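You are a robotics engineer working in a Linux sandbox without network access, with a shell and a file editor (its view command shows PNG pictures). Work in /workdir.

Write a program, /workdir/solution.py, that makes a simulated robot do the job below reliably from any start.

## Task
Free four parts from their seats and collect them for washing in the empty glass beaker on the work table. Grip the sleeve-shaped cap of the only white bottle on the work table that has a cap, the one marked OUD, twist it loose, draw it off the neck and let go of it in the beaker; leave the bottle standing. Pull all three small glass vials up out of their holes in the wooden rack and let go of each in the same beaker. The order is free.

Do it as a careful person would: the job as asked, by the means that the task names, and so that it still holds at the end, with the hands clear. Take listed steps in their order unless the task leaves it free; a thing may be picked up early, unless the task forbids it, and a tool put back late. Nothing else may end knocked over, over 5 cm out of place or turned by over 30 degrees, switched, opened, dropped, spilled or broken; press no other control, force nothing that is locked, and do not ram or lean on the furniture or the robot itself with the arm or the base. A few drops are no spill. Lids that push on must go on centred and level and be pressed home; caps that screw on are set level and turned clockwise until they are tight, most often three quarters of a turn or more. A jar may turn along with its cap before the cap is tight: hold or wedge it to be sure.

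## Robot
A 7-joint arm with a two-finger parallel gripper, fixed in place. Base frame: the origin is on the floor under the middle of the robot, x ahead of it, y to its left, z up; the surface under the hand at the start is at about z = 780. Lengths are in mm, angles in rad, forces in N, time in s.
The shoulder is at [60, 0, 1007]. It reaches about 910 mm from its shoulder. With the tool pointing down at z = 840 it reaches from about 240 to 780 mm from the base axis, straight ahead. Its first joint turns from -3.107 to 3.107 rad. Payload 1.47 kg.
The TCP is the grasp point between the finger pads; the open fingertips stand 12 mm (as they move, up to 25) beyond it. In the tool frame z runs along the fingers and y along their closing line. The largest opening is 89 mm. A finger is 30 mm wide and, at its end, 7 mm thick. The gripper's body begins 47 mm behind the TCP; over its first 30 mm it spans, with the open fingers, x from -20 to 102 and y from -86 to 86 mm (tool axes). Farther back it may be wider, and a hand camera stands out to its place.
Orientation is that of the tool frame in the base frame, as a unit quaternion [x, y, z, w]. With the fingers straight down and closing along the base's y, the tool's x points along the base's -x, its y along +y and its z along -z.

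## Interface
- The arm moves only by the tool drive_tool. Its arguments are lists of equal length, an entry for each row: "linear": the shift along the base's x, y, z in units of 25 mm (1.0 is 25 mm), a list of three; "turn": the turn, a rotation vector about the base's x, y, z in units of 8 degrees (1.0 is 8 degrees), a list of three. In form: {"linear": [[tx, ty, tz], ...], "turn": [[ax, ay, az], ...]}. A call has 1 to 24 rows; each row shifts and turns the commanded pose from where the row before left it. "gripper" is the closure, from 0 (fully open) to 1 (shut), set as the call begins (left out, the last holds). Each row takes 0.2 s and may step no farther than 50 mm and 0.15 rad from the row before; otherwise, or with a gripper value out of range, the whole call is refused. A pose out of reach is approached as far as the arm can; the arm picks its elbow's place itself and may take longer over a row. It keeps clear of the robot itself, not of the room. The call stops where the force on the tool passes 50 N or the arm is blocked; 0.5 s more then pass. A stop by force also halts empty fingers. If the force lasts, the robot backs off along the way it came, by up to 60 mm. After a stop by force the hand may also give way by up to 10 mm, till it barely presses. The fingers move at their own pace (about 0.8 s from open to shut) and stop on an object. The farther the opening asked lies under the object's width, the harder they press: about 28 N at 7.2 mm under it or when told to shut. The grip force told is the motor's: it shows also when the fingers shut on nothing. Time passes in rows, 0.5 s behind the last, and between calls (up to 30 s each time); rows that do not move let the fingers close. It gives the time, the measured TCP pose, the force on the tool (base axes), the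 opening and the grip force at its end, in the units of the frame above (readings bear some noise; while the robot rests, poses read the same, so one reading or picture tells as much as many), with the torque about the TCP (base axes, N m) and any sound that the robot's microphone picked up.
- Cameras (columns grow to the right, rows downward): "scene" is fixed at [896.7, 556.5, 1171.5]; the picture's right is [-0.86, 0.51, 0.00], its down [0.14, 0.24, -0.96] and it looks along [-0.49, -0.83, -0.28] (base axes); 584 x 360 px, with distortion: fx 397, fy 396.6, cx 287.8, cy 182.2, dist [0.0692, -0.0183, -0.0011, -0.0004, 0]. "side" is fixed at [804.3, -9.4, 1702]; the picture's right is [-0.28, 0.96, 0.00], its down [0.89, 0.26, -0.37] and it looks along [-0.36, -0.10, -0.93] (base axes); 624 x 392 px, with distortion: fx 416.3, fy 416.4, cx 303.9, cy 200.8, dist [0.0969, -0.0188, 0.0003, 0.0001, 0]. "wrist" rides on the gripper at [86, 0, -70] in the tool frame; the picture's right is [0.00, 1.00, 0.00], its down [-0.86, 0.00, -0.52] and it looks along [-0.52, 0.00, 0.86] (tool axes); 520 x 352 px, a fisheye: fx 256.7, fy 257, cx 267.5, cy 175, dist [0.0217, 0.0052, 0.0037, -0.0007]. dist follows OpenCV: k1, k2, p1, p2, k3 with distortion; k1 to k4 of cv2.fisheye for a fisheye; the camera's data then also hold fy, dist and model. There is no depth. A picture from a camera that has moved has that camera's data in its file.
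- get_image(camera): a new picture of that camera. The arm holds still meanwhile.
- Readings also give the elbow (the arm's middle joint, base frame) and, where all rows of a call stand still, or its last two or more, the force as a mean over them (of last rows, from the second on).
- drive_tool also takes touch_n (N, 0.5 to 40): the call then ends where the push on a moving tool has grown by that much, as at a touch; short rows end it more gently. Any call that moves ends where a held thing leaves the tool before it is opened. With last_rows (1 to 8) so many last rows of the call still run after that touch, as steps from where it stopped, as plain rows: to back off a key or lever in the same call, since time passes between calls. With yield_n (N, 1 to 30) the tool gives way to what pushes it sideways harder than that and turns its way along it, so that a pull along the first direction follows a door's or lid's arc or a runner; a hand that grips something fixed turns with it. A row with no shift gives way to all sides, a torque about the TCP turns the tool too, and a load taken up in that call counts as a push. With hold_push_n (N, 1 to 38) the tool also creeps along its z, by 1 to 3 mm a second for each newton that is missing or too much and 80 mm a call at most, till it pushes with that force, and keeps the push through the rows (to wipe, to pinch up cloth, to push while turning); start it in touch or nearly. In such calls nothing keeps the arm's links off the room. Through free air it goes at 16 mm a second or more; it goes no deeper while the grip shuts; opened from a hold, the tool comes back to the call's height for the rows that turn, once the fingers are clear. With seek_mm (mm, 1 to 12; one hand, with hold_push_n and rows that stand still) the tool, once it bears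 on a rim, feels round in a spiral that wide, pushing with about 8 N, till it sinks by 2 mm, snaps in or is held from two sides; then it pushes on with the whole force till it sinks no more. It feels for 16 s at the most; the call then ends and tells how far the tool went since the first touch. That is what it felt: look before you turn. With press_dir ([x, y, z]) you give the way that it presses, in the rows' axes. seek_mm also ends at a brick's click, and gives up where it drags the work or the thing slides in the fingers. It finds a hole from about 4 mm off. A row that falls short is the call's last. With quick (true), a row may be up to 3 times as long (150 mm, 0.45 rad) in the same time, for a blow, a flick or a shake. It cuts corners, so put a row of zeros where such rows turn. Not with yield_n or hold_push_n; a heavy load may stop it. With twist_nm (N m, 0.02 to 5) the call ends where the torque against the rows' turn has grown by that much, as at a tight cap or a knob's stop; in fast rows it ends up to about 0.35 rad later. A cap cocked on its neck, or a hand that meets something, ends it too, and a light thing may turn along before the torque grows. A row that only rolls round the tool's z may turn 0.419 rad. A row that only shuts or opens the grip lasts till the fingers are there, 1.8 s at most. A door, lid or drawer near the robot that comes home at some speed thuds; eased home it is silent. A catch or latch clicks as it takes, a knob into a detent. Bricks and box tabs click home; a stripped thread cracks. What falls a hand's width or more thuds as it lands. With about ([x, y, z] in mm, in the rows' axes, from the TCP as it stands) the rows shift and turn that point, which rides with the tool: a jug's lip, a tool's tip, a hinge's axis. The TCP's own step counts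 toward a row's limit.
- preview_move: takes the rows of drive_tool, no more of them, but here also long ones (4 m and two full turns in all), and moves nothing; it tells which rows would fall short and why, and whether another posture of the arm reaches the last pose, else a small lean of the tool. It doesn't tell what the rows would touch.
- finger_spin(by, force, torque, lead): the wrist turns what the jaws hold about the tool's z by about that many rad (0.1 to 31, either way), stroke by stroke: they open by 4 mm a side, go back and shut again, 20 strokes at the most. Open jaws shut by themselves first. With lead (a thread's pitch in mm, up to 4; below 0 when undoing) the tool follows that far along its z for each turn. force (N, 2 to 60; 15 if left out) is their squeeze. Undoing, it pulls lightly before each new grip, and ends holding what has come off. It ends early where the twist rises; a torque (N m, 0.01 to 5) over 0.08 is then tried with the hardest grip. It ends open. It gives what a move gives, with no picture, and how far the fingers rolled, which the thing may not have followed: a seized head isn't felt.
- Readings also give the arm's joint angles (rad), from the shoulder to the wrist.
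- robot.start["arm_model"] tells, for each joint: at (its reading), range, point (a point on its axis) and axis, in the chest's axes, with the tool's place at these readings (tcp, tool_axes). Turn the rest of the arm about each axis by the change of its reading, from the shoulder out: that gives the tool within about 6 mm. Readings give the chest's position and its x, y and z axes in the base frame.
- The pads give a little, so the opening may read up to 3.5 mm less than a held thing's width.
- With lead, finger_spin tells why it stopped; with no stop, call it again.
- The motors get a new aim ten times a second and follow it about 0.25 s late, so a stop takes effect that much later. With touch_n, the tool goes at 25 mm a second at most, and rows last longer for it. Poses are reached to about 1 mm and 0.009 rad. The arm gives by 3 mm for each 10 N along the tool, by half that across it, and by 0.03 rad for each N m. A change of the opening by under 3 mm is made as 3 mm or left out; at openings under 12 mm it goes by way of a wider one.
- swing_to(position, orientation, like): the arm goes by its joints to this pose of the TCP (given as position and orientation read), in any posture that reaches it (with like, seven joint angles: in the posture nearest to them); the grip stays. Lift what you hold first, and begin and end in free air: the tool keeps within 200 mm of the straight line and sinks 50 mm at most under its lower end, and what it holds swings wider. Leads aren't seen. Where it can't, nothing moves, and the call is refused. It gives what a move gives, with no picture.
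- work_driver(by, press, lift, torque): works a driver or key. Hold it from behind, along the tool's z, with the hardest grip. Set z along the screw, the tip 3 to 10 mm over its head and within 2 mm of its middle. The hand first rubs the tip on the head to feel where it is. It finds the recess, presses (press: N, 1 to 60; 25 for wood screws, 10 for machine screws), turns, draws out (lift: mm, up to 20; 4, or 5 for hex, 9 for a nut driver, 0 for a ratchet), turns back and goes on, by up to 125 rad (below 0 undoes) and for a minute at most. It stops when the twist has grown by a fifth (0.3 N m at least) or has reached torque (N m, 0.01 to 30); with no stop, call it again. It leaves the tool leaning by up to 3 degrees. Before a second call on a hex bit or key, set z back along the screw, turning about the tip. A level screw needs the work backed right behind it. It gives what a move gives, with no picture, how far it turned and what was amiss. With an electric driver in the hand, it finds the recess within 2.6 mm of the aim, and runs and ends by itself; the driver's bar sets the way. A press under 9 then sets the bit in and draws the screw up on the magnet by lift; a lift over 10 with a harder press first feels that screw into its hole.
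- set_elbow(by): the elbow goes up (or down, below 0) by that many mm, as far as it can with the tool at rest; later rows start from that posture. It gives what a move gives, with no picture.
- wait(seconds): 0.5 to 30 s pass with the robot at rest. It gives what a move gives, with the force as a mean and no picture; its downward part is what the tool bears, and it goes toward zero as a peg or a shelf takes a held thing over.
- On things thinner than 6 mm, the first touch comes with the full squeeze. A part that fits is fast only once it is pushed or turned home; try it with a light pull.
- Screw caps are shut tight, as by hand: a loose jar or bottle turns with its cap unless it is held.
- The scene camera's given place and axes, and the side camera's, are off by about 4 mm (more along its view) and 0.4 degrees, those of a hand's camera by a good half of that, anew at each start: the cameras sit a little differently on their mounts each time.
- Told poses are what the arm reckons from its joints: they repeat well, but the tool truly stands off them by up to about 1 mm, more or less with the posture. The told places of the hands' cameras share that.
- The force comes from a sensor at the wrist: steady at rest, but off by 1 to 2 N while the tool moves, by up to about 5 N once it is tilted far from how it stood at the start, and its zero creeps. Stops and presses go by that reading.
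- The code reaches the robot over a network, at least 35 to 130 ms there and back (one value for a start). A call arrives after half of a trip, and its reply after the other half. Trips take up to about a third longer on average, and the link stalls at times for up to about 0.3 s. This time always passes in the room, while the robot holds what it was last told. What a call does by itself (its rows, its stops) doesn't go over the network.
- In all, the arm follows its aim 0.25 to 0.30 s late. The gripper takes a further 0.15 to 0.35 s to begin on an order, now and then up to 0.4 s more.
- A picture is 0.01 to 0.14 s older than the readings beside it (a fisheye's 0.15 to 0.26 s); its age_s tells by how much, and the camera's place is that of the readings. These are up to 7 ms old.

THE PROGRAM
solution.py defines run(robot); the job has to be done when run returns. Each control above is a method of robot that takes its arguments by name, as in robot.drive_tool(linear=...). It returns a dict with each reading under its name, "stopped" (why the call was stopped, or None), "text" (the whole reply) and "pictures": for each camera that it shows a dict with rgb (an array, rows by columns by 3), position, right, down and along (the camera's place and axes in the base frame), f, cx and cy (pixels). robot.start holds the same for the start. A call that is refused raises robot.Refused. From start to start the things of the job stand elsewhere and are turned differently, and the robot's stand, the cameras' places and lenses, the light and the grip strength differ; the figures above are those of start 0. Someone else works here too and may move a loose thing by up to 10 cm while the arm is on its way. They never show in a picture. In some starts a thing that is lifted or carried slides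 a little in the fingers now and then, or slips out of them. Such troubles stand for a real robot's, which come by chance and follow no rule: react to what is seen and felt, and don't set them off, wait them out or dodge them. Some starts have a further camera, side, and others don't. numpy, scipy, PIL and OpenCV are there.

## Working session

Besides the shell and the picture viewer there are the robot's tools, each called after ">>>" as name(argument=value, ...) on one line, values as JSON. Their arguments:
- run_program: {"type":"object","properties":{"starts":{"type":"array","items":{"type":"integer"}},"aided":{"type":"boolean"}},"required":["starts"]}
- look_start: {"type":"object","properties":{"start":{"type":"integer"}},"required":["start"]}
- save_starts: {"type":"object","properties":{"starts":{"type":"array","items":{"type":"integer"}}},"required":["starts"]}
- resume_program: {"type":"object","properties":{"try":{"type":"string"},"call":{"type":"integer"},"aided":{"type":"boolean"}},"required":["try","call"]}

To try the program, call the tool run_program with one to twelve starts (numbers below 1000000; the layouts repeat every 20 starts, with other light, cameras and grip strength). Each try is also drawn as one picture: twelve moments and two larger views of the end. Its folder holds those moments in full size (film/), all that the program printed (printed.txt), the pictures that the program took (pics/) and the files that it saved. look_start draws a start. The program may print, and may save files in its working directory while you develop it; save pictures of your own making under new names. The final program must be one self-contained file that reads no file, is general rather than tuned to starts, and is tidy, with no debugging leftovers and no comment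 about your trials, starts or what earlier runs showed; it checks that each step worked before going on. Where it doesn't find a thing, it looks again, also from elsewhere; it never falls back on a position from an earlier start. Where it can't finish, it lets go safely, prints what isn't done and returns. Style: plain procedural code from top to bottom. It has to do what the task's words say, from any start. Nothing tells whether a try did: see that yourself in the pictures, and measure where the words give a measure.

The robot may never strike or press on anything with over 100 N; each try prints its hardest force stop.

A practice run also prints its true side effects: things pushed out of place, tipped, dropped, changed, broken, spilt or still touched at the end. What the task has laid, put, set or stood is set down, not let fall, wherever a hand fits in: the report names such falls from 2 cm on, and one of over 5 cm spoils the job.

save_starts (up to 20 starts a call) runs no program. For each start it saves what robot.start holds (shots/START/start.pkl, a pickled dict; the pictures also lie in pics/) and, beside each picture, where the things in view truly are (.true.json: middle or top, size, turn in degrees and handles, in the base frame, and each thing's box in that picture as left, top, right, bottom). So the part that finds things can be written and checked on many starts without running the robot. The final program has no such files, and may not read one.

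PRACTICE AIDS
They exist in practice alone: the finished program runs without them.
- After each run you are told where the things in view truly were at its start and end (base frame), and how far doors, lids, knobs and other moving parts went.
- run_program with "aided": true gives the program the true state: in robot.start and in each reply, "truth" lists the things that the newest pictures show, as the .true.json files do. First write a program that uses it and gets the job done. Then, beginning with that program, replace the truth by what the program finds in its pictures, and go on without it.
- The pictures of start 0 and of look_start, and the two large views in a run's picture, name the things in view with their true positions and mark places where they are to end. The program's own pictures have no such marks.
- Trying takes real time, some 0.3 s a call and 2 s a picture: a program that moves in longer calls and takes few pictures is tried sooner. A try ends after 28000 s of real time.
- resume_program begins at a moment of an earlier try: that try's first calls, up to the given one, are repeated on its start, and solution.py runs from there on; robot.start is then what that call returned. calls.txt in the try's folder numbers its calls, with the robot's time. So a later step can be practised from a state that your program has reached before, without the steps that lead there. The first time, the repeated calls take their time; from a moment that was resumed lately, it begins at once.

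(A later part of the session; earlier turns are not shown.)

View /workdir/pics/m_wrist0.png

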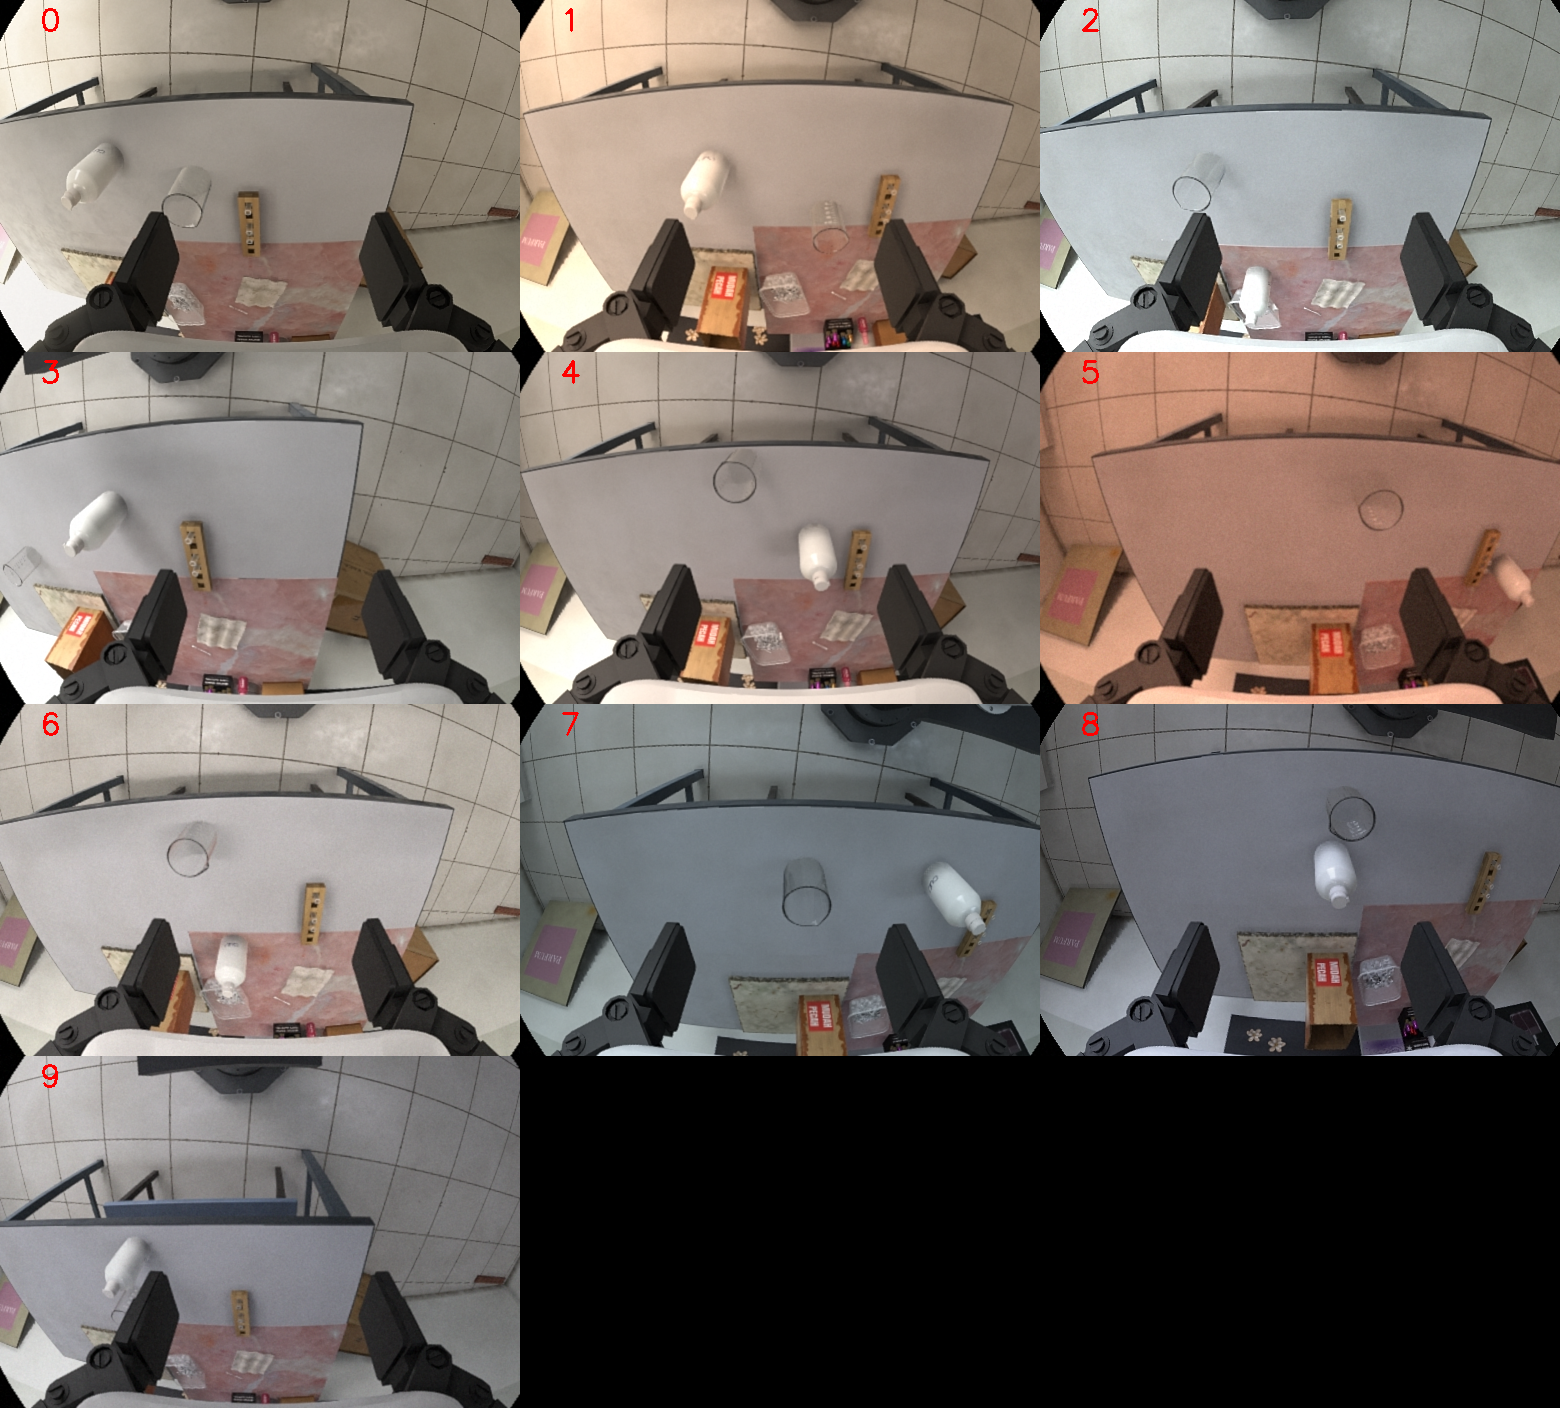

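View /workdir/pics/m_wrist1.png

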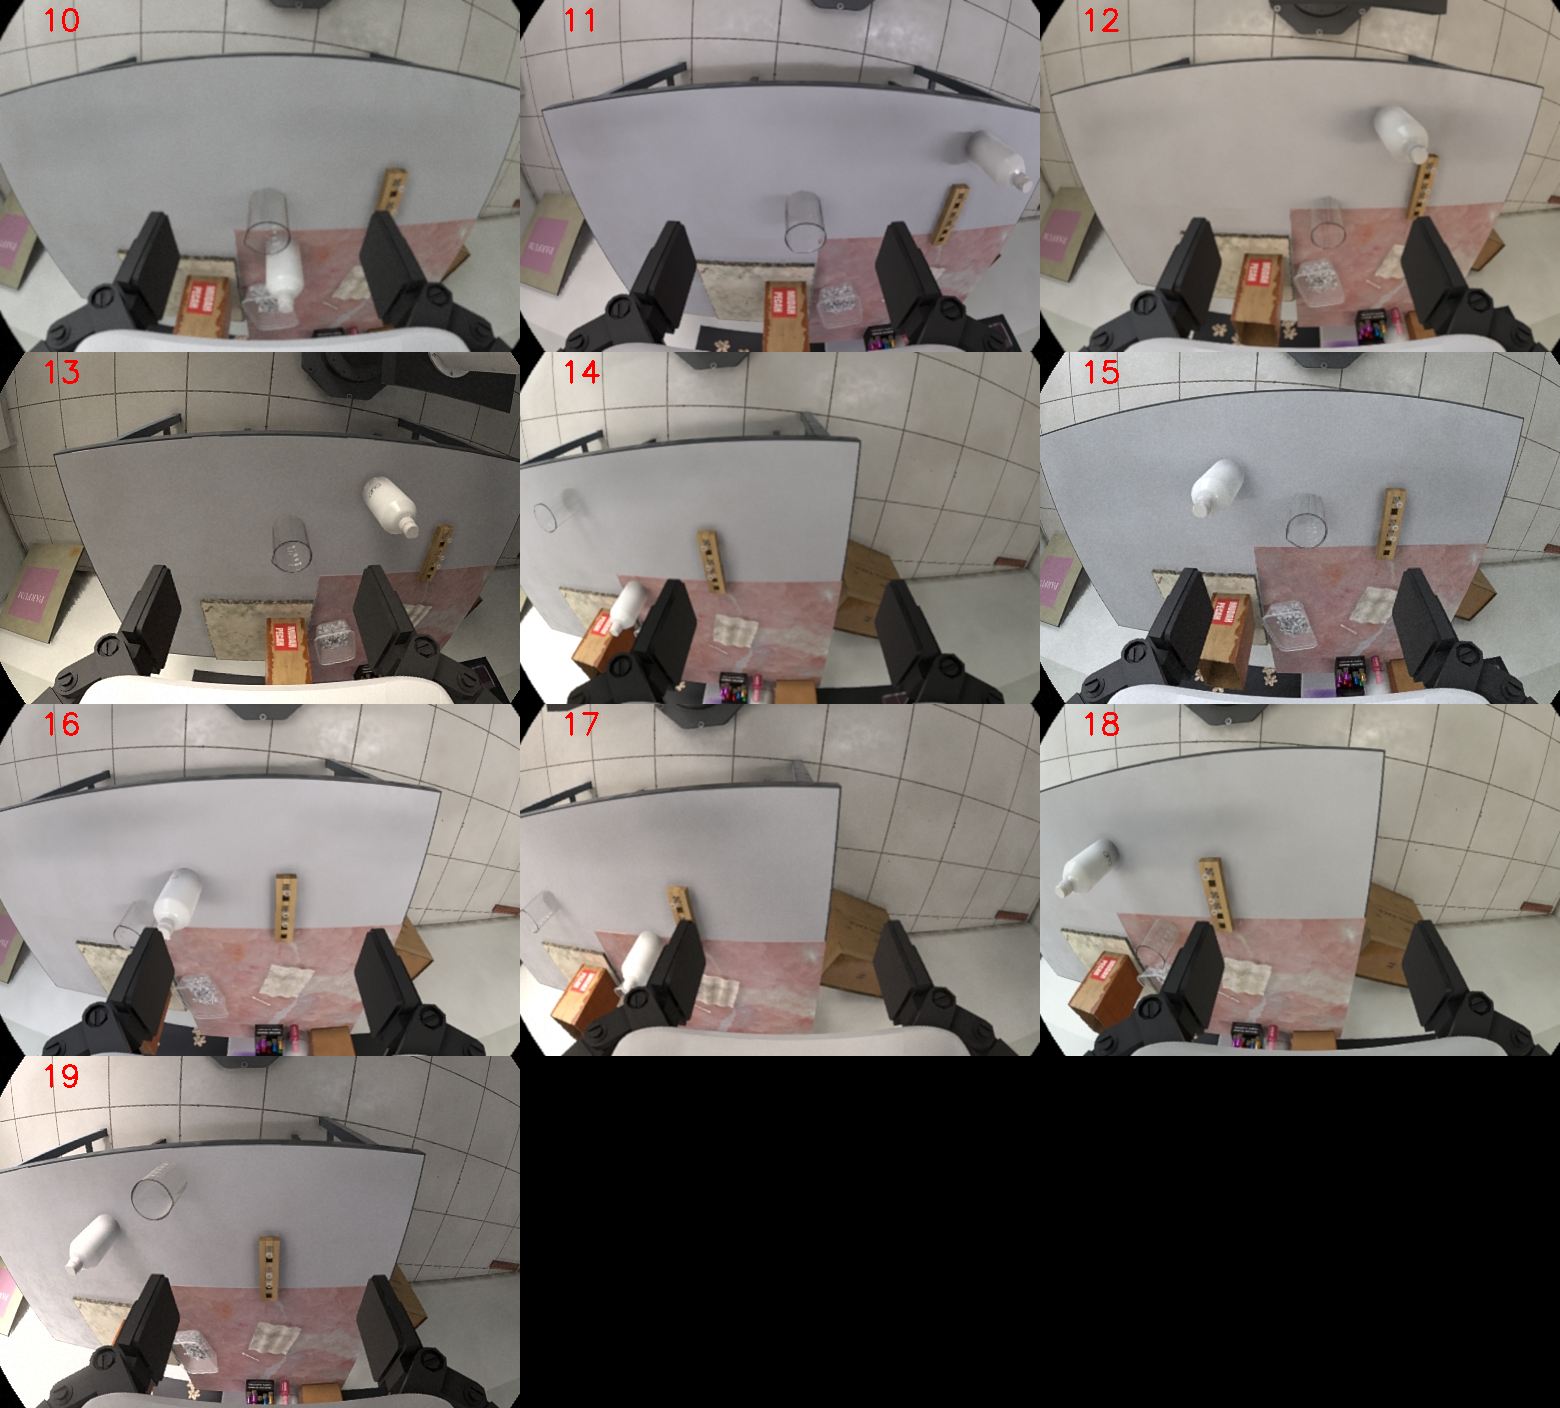

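View /workdir/pics/m_scene0.png

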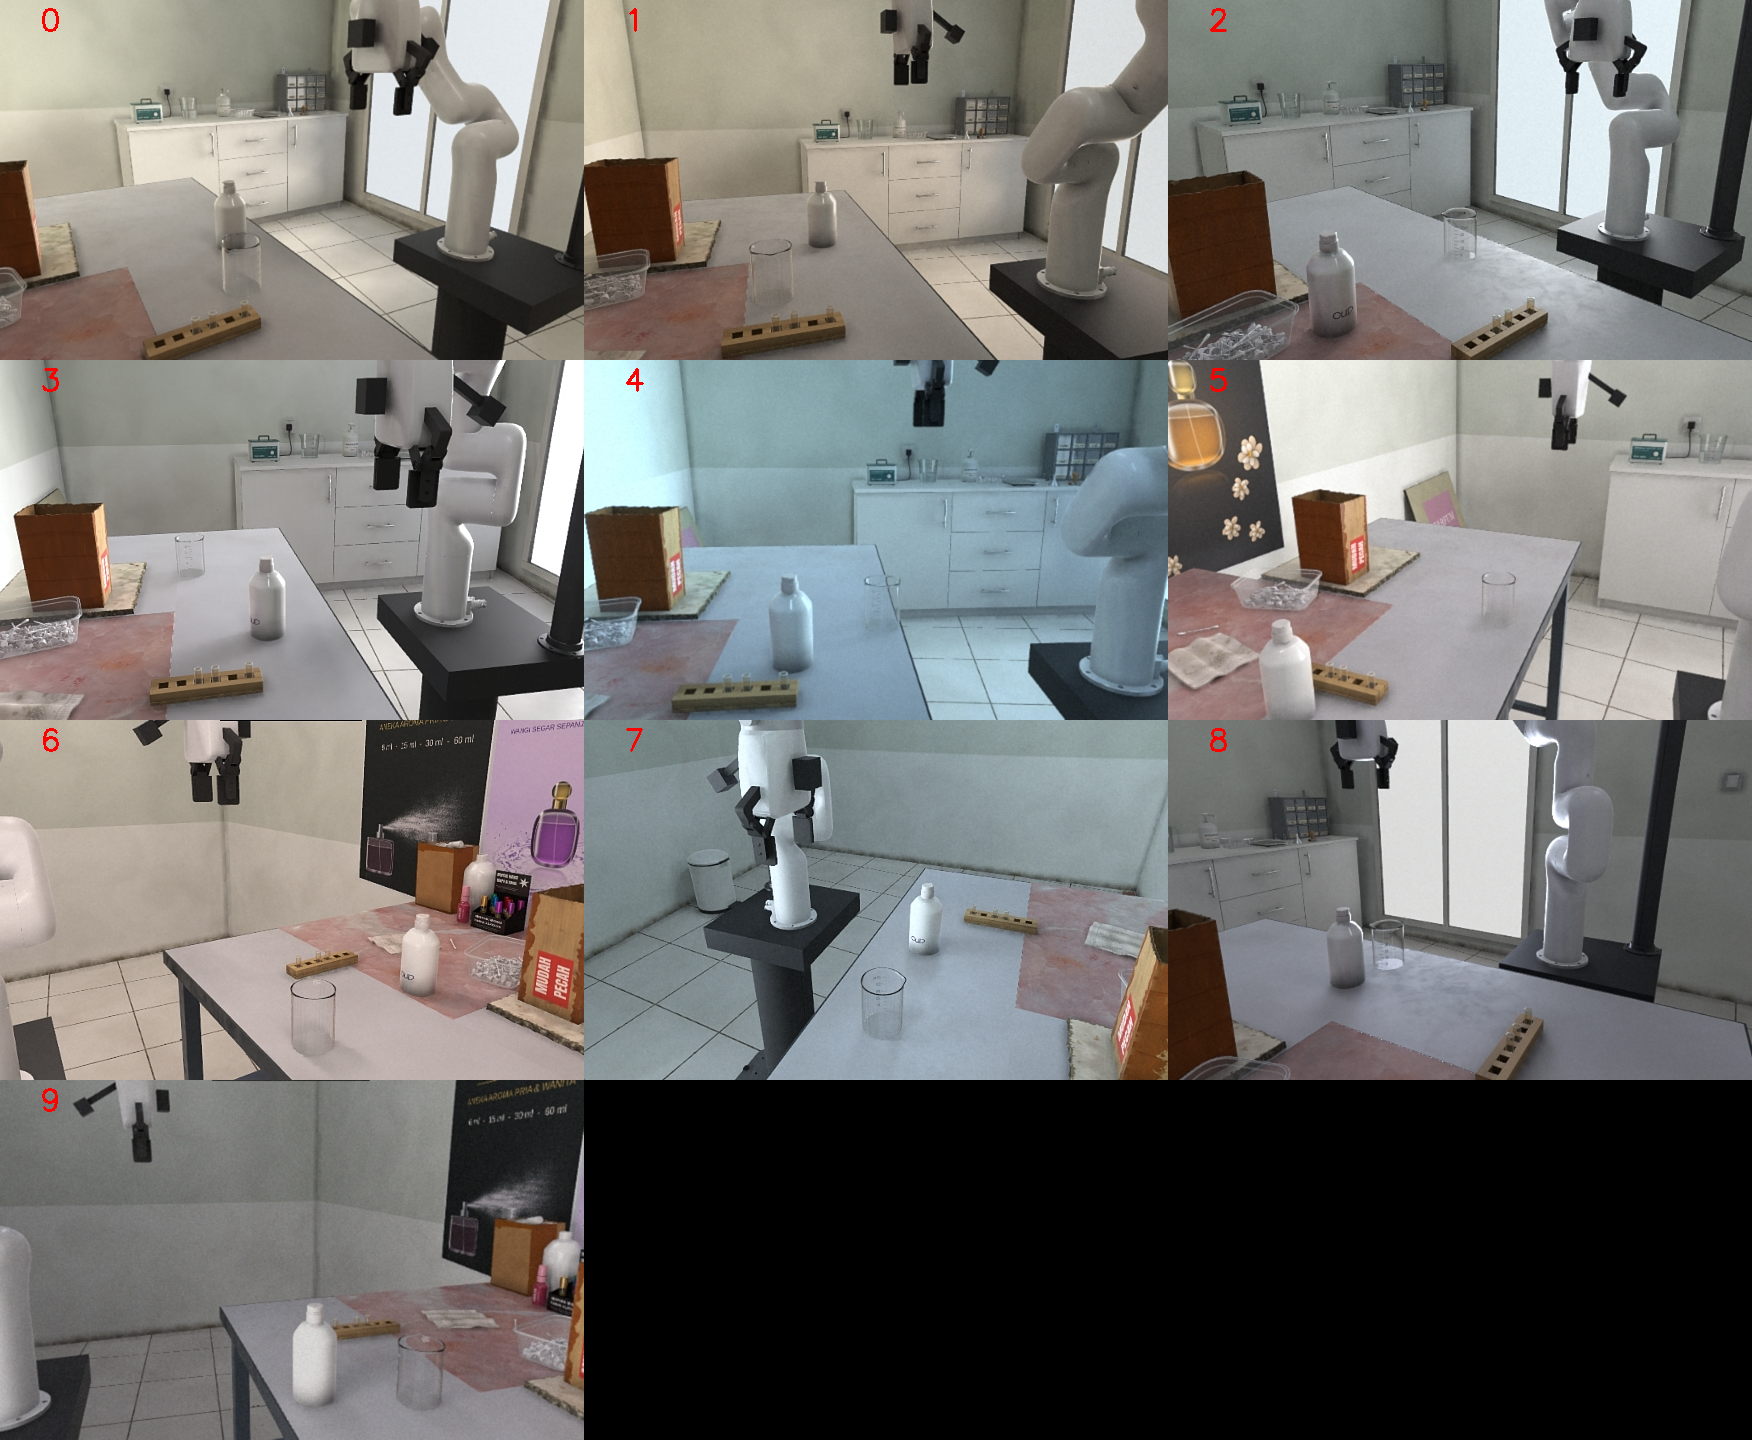

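View /workdir/pics/m_scene1.png

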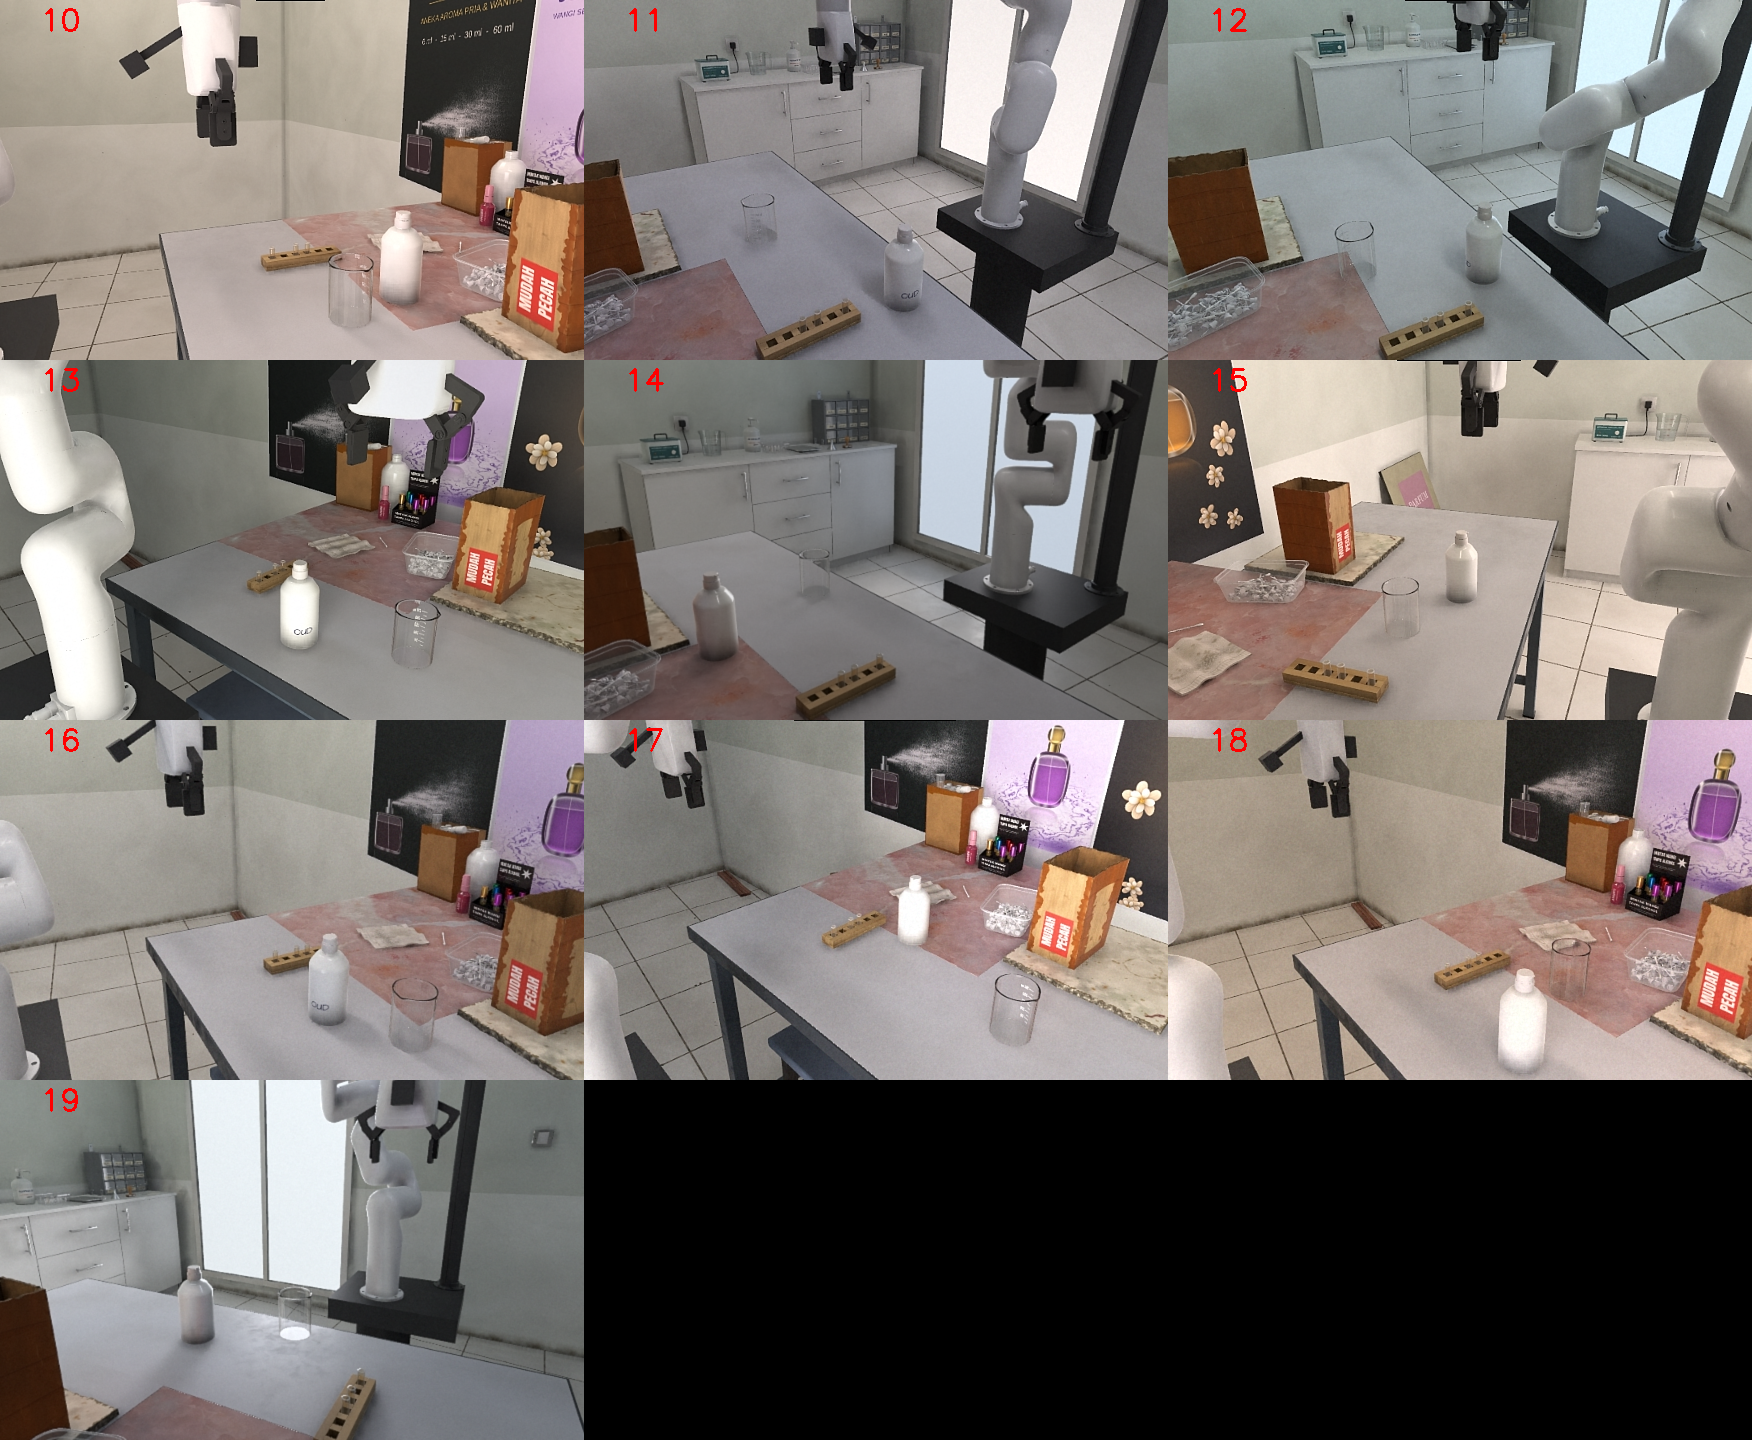

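```bash
mkdir -p /workdir/dev; cd /workdir; cat > dev/base.py <<'E'
import numpy as np, cv2, pickle, time
from scipy.spatial.transform import Rotation as Rot
np.set_printoptions(precision=2, suppress=True, linewidth=160)
S = {}
def note(r, tag=''):
    S['r'] = r
    if r.get('truth'): S['truth'] = r['truth']
    print(tag, 't', r.get('time_s'), 'p', r.get('position'), 'F', r.get('ft_force'), 'T', r.get('wrist_torque'), 'open', r.get('opening'), r.get('finger_force'), 'stop', r['stopped'], list(r.get('pictures', {})), r.get('sound', ''))
    return r
def pose():
    return np.array(S['r']['position'], float), Rot.from_quat(S['r']['orientation']).as_matrix()
def ori(yaw, lean=0.0):
    # camera toward heading yaw; fingers lean toward that heading
    return (Rot.from_euler('z', yaw) * Rot.from_euler('y', -lean) * Rot.from_euler('x', np.pi)).as_matrix()
def move(robot, p, R=None, step=30., astep=0.12, tag='move', still=0, **kw):
    p0, R0 = pose()
    d = np.array(p, float) - p0
    w = Rot.from_matrix(R @ R0.T).as_rotvec() if R is not None else np.zeros(3)
    n = int(max(1, np.ceil(np.linalg.norm(d) / step), np.ceil(np.linalg.norm(w) / astep)))
    lin = [list(d / n / 25)] * n + [[0,0,0]]*still
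    tu = [list(w / n / np.radians(8))] * n + [[0,0,0]]*still
    for i in range(0, len(lin), 24):
        r = note(robot.drive_tool(linear=lin[i:i+24], turn=tu[i:i+24], **kw), tag)
        if r['stopped']: break
    return r
def rel(robot, d, w=(0,0,0), n=1, still=0, tag='rel', **kw):
    lin = [list(np.array(d, float) / n / 25)] * n + [[0,0,0]]*still
    tu = [list(np.array(w, float) / n / np.radians(8))] * n + [[0,0,0]]*still
    return note(robot.drive_tool(linear=lin, turn=tu, **kw), tag)
def grip(robot, mm, n=3):
    return rel(robot, [0,0,0], n=n, tag='grip', gripper=float(np.clip(1 - mm / 89., 0, 1)))
def things(name):
    t = S['truth']
    t = t['things'] if isinstance(t, dict) else t
    return [x for x in t if x['name'] == name]
def shot(robot, cam='wrist', show=()):
    r = robot.get_image(camera=cam)
    if r.get('truth'): S['truth'] = r['truth']
    for n in show:
        for t in things(n): print('    ', n, t.get('centre'), t.get('yaw'), t.get('tilt'))
    return r
E
cat dev/base.py > solution.py; cat >> solution.py <<'E'
def run(robot):
    note(robot.start)
    print(robot.start['truth'])
    cap = np.array(things('bottle cap')[0]['centre'])
    bk = np.array(things('beaker')[0]['top'])
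    r = note(robot.swing_to(position=[480, 0, 1180], orientation=list(Rot.from_matrix(ori(0, 0.55)).as_quat()), like=[0, -0.3, 0, 1.5, 0, 1.3, 0]))
    print(r['text'])
    r = shot(robot); print(r.keys(), r['text'])
    yaw = np.arctan2(cap[1], cap[0] - 60)
    r = move(robot, [cap[0], cap[1], 1050], ori(yaw)); print(r['text'], r.keys())
    shot(robot)
    r = move(robot, [cap[0], cap[1], 980], ori(yaw), gripper=0.4)
    shot(robot)
    r = move(robot, [cap[0], cap[1], 942], ori(yaw), step=10)
    shot(robot)
    grip(robot, 0)
    sh = ('bottle cap', 'perfume stock bottle')
    shot(robot, show=sh); shot(robot, 'scene', show=sh)
    for i in range(6):
        r = rel(robot, [0,0,0], [0,0,0.1], n=2, still=2)
        shot(robot, 'scene', show=sh)
    print(r['text'])
    for i in range(6):
        r = rel(robot, [0,0,2], n=2, still=2)
        shot(robot, 'scene', show=sh)
    for i in range(3):
        r = rel(robot, [0,0,5], n=2, still=2)
        shot(robot, 'scene', show=sh)
    shot(robot)
E
```

```text
(no output)
```

>>> run_program(starts=[0], aided=true)

```text
start 0: the program ran to its end; ended at 33 s after 42 calls; force stops 0; side effects: bottle oud was pushed out of place; bottle oud/cap is still touched; picture: runs/002_start0/film.png
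truly, at the start (base frame, mm): perfume stock bottle middle [578.0, -232.0, 853.0], turned -93.0 degrees; beaker top [632.0, -55.0, 784.0], turned -150.0 degrees; glass vial middle [675.0, 50.0, 804.0], turned 90.0 degrees; glass vial middle [753.0, 50.0, 804.0], turned 90.0 degrees; glass vial middle [727.0, 50.0, 804.0], turned 90.0 degrees; lab beaker middle [634.0, -54.0, 827.0], turned -150.0 degrees; bottle cap middle [578.0, -232.0, 922.0], turned -93.0 degrees; vial rack middle [740.0, 50.0, 790.0], turned 0.0 degrees
truly, at the end (base frame, mm): perfume stock bottle middle [578.0, -231.0, 881.0], turned -59.0 degrees; beaker top [632.0, -55.0, 784.0], turned -150.0 degrees; glass vial middle [675.0, 50.0, 804.0], turned 90.0 degrees; glass vial middle [753.0, 50.0, 804.0], turned 90.0 degrees; glass vial middle [727.0, 50.0, 804.0], turned 90.0 degrees; bottle cap middle [578.0, -231.0, 950.0], turned -59.0 degrees; lab beaker middle [634.0, -54.0, 827.0], turned -150.0 degrees; vial rack middle [740.0, 50.0, 790.0], turned 0.0 degrees; vial stopper middle [994.0, -171.0, 794.0], turned -130.0 degrees
28.0 stop None [] 
     bottle cap [578.0, -232.0, 922.0] -59.0 0
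     perfume stock bottle [578.0, -232.0, 853.0] -59.0 0
time_s: 20.1
position: [578.0, -231.7, 941.3]
orientation: [0.996, 0.089, -0.002, -0.001]
ft_force: [-0.5, -1.0, 0.1]
mean force: [-0.5, -0.86, -0.02]
wrist_torque: [-0.07, -0.02, 0.0]
opening: 25.5
finger_force: 28.0
joint angles: [0.213, 0.456, -0.771, 1.651, 0.337, 1.178, -0.819]
elbow: [226.7, -0.8, 1253.2]
joints allow a turn about the tool's z of: [4.189, -2.443]
chest position: [0.1, 0.0, 1006.8]
chest axes: [[1.0, 0.0, 0.0], [0.0, 1.0, 0.0], [0.0, 0.0, 1.0]]
rel t 21.5 p [578.2, -231.6, 942.4] F [-0.3, -0.1, -3.0] T [0.02, -0.05, 0.01] open 25.5 27.9 stop None [] 
     bottle cap [578.0, -231.0, 924.0] -59.0 0
     perfume stock bottle [578.0, -231.0, 854.0] -59.0 0
rel t 23.0 p [578.8, -231.9, 944.4] F [-0.2, 0.0, -2.9] T [0.01, -0.03, -0.01] open 25.5 28.0 stop None [] 
     bottle cap [579.0, -232.0, 926.0] -59.0 0
     perfume stock bottle [579.0, -232.0, 856.0] -59.0 0
rel t 24.4 p [578.8, -231.9, 946.6] F [-0.2, -0.2, -3.0] T [0.02, -0.03, -0.01] open 25.5 28.3 stop None [] 
     bottle cap [579.0, -232.0, 928.0] -59.0 0
     perfume stock bottle [579.0, -232.0, 858.0] -59.0 0
rel t 25.9 p [578.8, -231.7, 948.9] F [-0.1, 0.2, -3.2] T [-0.03, -0.03, 0.0] open 25.5 28.1 stop None [] 
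     bottle cap [579.0, -232.0, 930.0] -59.0 0
     perfume stock bottle [579.0, -232.0, 861.0] -59.0 0
rel t 27.4 p [578.5, -231.7, 950.9] F [-0.5, 0.0, -3.5] T [0.01, -0.07, -0.02] open 25.5 27.8 stop None [] 
     bottle cap [578.0, -232.0, 932.0] -59.0 0
     perfume stock bottle [578.0, -232.0, 863.0] -59.0 0
rel t 28.9 p [578.5, -232.0, 952.8] F [-0.2, -0.1, -2.9] T [0.03, -0.03, 0.0] open 25.5 28.0 stop None [] 
     bottle cap [578.0, -232.0, 934.0] -59.0 0
     perfume stock bottle [578.0, -232.0, 865.0] -59.0 0
rel t 30.3 p [578.5, -231.5, 957.7] F [-0.3, -0.1, -3.2] T [0.02, -0.05, 0.0] open 25.5 27.8 stop None [] 
     bottle cap [578.0, -232.0, 939.0] -59.0 0
     perfume stock bottle [578.0, -231.0, 869.0] -59.0 0
rel t 31.8 p [578.4, -231.5, 963.7] F [-0.6, -0.5, -3.0] T [0.07, -0.09, -0.01] open 25.5 28.2 stop None [] 
     bottle cap [578.0, -231.0, 945.0] -59.0 0
     perfume stock bottle [578.0, -231.0, 875.0] -59.0 0
rel t 33.2 p [578.8, -231.3, 968.9] F [-0.1, -0.1, -3.0] T [0.02, -0.02, 0.0] open 25.5 27.8 stop None [] 
     bottle cap [578.0, -231.0, 950.0] -59.0 0
     perfume stock bottle [578.0, -231.0, 881.0] -59.0 0
```

```bash
cd /workdir; ls runs/002_start0 runs/002_start0/*/; head -c 7000 runs/002_start0/printed.txt | tail -c 5700
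```

```text
runs/002_start0:
calls.txt
film
film.png
pics
printed.txt
solution.py

runs/002_start0/film/:
00_0s.png
01_11s.png
02_13s.png
03_16s.png
04_19s.png
05_20s.png
06_23s.png
07_24s.png
08_27s.png
09_30s.png
10_32s.png
11_33s.png

runs/002_start0/pics/:
000_scene.json
000_scene.png
000_side.json
000_side.png
000_wrist.json
000_wrist.png
002_wrist.json
002_wrist.png
005_wrist.json
005_wrist.png
007_wrist.json
007_wrist.png
009_wrist.json
009_wrist.png
011_wrist.json
011_wrist.png
012_scene.json
012_scene.png
014_scene.json
014_scene.png
016_scene.json
016_scene.png
018_scene.json
018_scene.png
020_scene.json
020_scene.png
022_scene.json
022_scene.png
024_scene.json
024_scene.png
026_scene.json
026_scene.png
028_scene.json
028_scene.png
030_scene.json
030_scene.png
032_scene.json
032_scene.png
034_scene.json
034_scene.png
036_scene.json
036_scene.png
038_scene.json
038_scene.png
040_scene.json
040_scene.png
042_scene.json
042_scene.png
043_wrist.json
043_wrist.png
yaw': -93.0, 'tilt': 0, 'foot_top_z': [910.0, 935.0]}, {'name': 'vial rack', 'centre': [740.0, 50.0, 790.0], 'size': [168.0, 40.0, 20.0], 'yaw': 0.0, 'tilt': 0, 'foot_top_z': [780.0, 800.0]}]
 t 3.8 p [479.7, -0.2, 1179.8] F [-1.4, -0.6, 0.8] T [0.08, -0.07, 0.08] open 88.9 0.1 stop None [] 
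time_s: 3.8
position: [479.7, -0.2, 1179.8]
orientation: [0.963, 0.002, 0.271, -0.001]
ft_force: [-1.4, -0.6, 0.8]
wrist_torque: [0.08, -0.07, 0.08]
opening: 88.9
finger_force: 0.1
joint angles: [0.599, -0.653, -0.401, 2.159, -0.396, 1.07, 0.302]
elbow: [-44.0, -96.1, 1269.1]
chest position: [0.1, 0.0, 1006.8]
chest axes: [[1.0, 0.0, 0.0], [0.0, 1.0, 0.0], [0.0, 0.0, 1.0]]
dict_keys(['stopped', 'text', 'taken', 'truth', 'pictures']) taken
move t 6.7 p [577.9, -232.4, 1049.9] F [-0.1, 0.1, 0.3] T [-0.03, -0.01, 0.01] open 88.9 0.1 stop None [] 
time_s: 6.7
position: [577.9, -232.4, 1049.9]
orientation: [0.978, -0.211, -0.002, 0.001]
ft_force: [-0.1, 0.1, 0.3]
wrist_torque: [-0.03, -0.01, 0.01]
opening: 88.9
finger_force: 0.1
joint angles: [0.25, 0.454, -0.906, 1.379, 0.351, 1.482, -0.215]
elbow: [223.1, -0.9, 1255.9]
joints allow a turn about the tool's z of: [3.665, -2.967]
chest position: [0.1, 0.0, 1006.8]
chest axes: [[1.0, 0.0, 0.0], [0.0, 1.0, 0.0], [0.0, 0.0, 1.0]] dict_keys(['stopped', 'text', 'time_s', 'position', 'orientation', 'ft_force', 'wrist_torque', 'opening', 'finger_force', 'joint angles', 'elbow', "joints allow a turn about the tool's z of", 'chest position', 'chest axes', 'truth', 'pictures'])
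move t 7.9 p [577.8, -231.9, 980.2] F [-0.8, 0.1, 0.2] T [-0.01, -0.13, 0.0] open 52.8 0.1 stop None [] 
move t 9.4 p [578.1, -231.7, 940.9] F [-0.4, 0.0, 0.0] T [-0.01, -0.06, -0.01] open 52.8 0.0 stop None [] 
grip t 11.2 p [578.0, -231.7, 941.2] F [-0.5, -0.3, -0.1] T [0.0, -0.05, 0.0] open 25.5 28.0 stop None [] 
     bottle cap [578.0, -232.0, 922.0] -93.0 0
     perfume stock bottle [578.0, -232.0, 853.0] -93.0 0
     bottle cap [578.0, -232.0, 922.0] -93.0 0
     perfume stock bottle [578.0, -232.0, 853.0] -93.0 0
rel t 12.8 p [578.5, -231.2, 941.2] F [-0.2, -0.2, 0.1] T [0.05, -0.07, -0.01] open 25.5 27.9 stop None [] 
     bottle cap [579.0, -231.0, 922.0] -88.0 0
     perfume stock bottle [579.0, -231.0, 853.0] -88.0 0
rel t 14.2 p [578.5, -231.3, 941.1] F [-0.1, 0.3, 0.4] T [-0.02, -0.02, -0.02] open 25.5 28.3 stop None [] 
     bottle cap [579.0, -231.0, 922.0] -82.0 0
     perfume stock bottle [579.0, -231.0, 853.0] -82.0 0
rel t 15.7 p [578.5, -231.3, 941.1] F [-0.2, -0.1, 0.2] T [0.02, -0.1, -0.01] open 25.5 28.1 stop None [] 
     bottle cap [579.0, -231.0, 922.0] -76.0 0
     perfume stock bottle [579.0, -231.0, 853.0] -76.0 0
rel t 17.1 p [578.4, -231.5, 941.1] F [-0.3, -0.6, -0.5] T [0.03, -0.02, -0.02] open 25.5 28.2 stop None [] 
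     bottle cap [578.0, -232.0, 922.0] -70.0 0
     perfume stock bottle [578.0, -232.0, 853.0] -70.0 0
rel t 18.6 p [578.7, -230.8, 941.0] F [-0.5, 0.3, -0.1] T [0.06, -0.16, -0.01] open 25.5 28.0 stop None [] 
     bottle cap [579.0, -231.0, 922.0] -65.0 0
     perfume stock bottle [579.0, -231.0, 853.0] -65.0 0
rel t 20.1 p [578.0, -231.7, 941.3] F [-0.5, -1.0, 0.1] T [-0.07, -0.02, 0.0] open 25.5 28.0 stop None [] 
     bottle cap [578.0, -232.0, 922.0] -59.0 0
     perfume stock bottle [578.0, -232.0, 853.0] -59.0 0
time_s: 20.1
position: [578.0, -231.7, 941.3]
orientation: [0.996, 0.089, -0.002, -0.001]
ft_force: [-0.5, -1.0, 0.1]
mean force: [-0.5, -0.86, -0.02]
wrist_torque: [-0.07, -0.02, 0.0]
opening: 25.5
finger_force: 28.0
joint angles: [0.213, 0.456, -0.771, 1.651, 0.337, 1.178, -0.819]
elbow: [226.7, -0.8, 1253.2]
joints allow a turn about the tool's z of: [4.189, -2.443]
chest position: [0.1, 0.0, 1006.8]
chest axes: [[1.0, 0.0, 0.0], [0.0, 1.0, 0.0], [0.0, 0.0, 1.0]]
rel t 21.5 p [578.2, -231.6, 942.4] F [-0.3, -0.1, -3.0] T [0.02, -0.05, 0.01] open 25.5 27.9 stop None [] 
     bottle cap [578.0, -231.0, 924.0] -59.0 0
     perfume stock bottle [578.0, -231.0, 854.0] -59.0 0
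rel t 23.0 p [578.8, -231.9, 944.4] F [-0.2, 0.0, -2.9] T [0.01, -0.03, -0.01] open 25.5 28.0 stop None [] 
     bottle cap [579.0, -232.0, 926.0] -59.0 0
     perfume stock bottle [579.0, -232.0, 856.0] -59.0 0
rel t 24.4 p [578.8, -231.9, 946.6] F [-0.2, -0.2, -3.0] T [0.02, -0.03, -0.01] open 25.5 28.3 stop None [] 
     bottle cap [579.0, -232.0, 928.0] -59.0 0
     perfume stock bottle [579.0, -232.0, 858.0] -59.0 0
rel t 25.9 p [578.8, -231.7, 948.9] F [-0.1, 0.2, -3.2] T [-0.03, -0.03, 0.0] open 25.5 28.1 stop None [] 
     bottle cap [579.0, -232.0, 930.0] -59.0 0
     perfume stock bottle [579.0, -232.0, 861.0] -59.0 0
rel t 27.4 p [578.5, -231.7, 950.9] F [-0.5, 0.0, -3.5] T [0.01, -0.07, -0.02] open 25.5 27.8 stop None [] 
     bottle cap [578.0, -232.0, 932.0] -59.0 0
     perfume stock bottle [578.0, -232.0, 863.0] -59.0 0
rel t 28.9 p [578.5, -232.0, 952.8] F [-0.2, -0.1, -2.9] T [0.03, -0.03, 0.0] open 25.5 28.0 stop None [] 
     bottle cap [578.0, -232.0, 934.0] -59.0 0
     perfume stock bottle [578.0, -232.0, 865.0] -59.0 0
rel t 30.3 p [578.5, -231.5, 957.7] F [-0.3, -0.1, -3.2] T [0.02, -0.05, 0.0] open 25.5 27.8 stop None [] 
     bottle cap [578.0, -232.0, 939.0] -59.0 0
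     perfume stock bottle [578.0, -231.0, 869.0] -59.0 0
rel t 31.8 p [578.4, -231.5, 963.7] F [-0.6, -0.5, -3.0] T [0.07, -0.09, -0.01] open 25.5 28.2 stop None [] 
     bottle cap [578.0, -231.0, 945.0] -59.0 0
     perfume stock bottle [578.0, -231.0, 875.0] -59.0 0
rel t 33.2 p [578.8, -231.3, 968.9] F [-0.1, -0.1, -3.0] T [0.02, -0.02, 0.0] open 25.5 27.8 stop None [] 
     bottle cap [578.0, -231.0, 950.0] -59.0 0
     perfume stock bottle [578.0, -231.0, 881.0] -59.0 0
```

View /workdir/runs/002_start0/film.png

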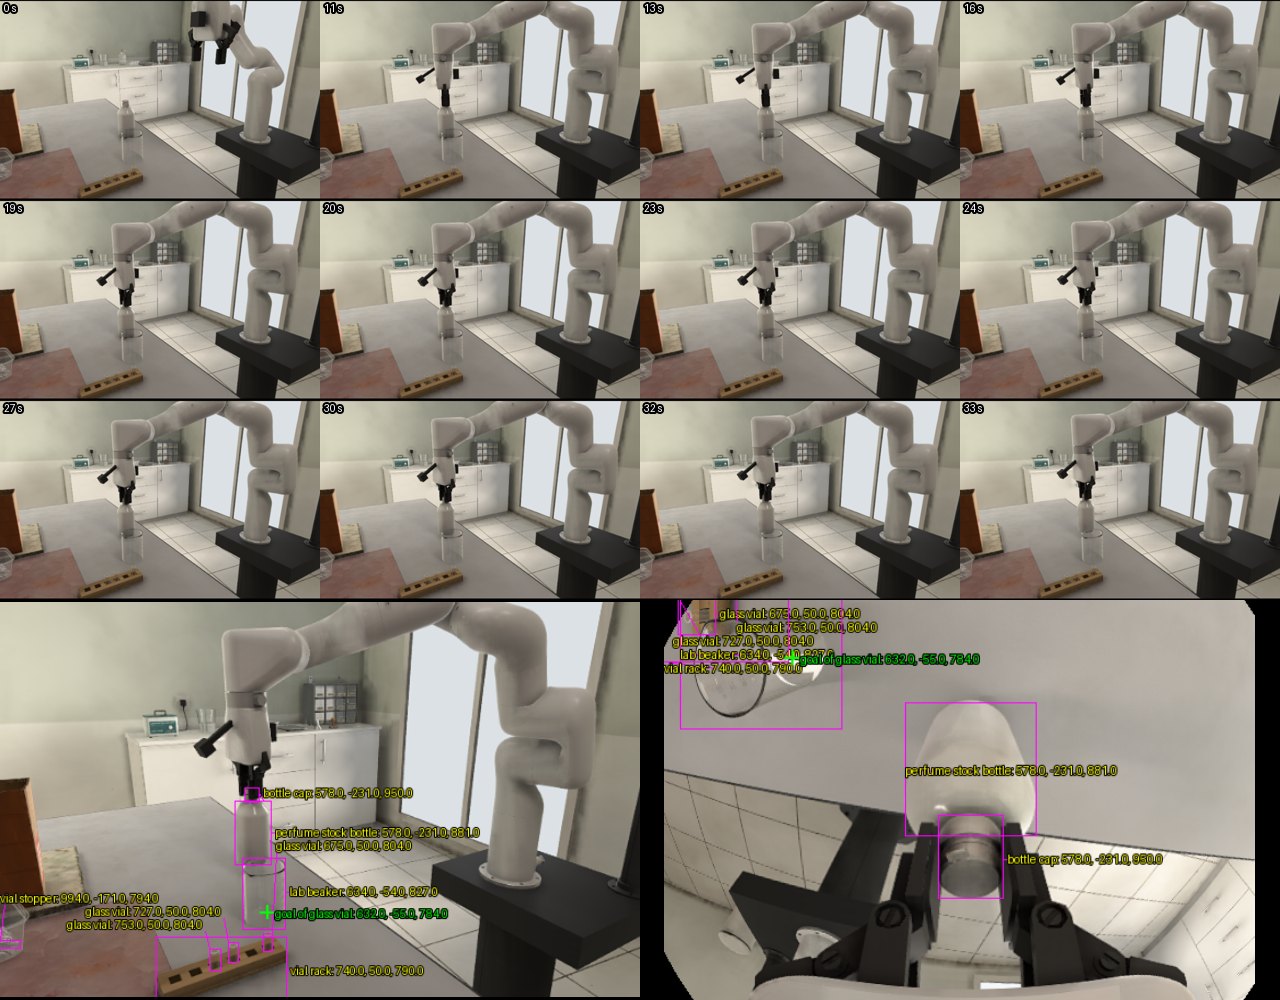

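```bash
cd /workdir; head -14 runs/002_start0/calls.txt | cut -c1-150; sed -i "s/, list(r.get('pictures', {})), r.get('sound', ''))/, [l for l in r['text'].split('\\\\n') if not l.startswith(KNOWN)])/" dev/base.py; sed -i "s/^S = {}/S = {}\nKNOWN = ('time_s','position','orientation','ft_force','wrist_torque','opening','finger_force','joint','elbow','chest')/" dev/base.py
cat dev/base.py > solution.py; cat >> solution.py <<'E'
def st():
    c, b = things('bottle cap'), things('perfume stock bottle')
    print('      cap', c and (c[0]['centre'], c[0]['yaw']), 'bottle', b and (b[0]['centre'], b[0]['yaw'], b[0]['tilt']))
def run(robot):
    note(robot.start)
    shot(robot, 'scene')
    rel(robot, [0,0,0], n=5, hold_push_n=15); st()
    for i in range(8):
        r = rel(robot, [0,0,0], [0,0,0.1], n=2, still=2, hold_push_n=15); st()
    for i in range(6):
        r = rel(robot, [0,0,2], n=2, still=2); st()
    for i in range(3):
        r = rel(robot, [0,0,5], n=2, still=2); st()
E
```

```text
1 3.8 s swing_to
2 3.8 s get_image
3 6.7 s drive_tool
4 6.7 s get_image
5 7.9 s drive_tool
6 8.0 s get_image
7 9.4 s drive_tool
8 9.4 s get_image
9 11.2 s drive_tool
10 11.3 s get_image
11 11.4 s get_image
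12 12.8 s drive_tool
13 12.8 s get_image
14 14.2 s drive_tool
```

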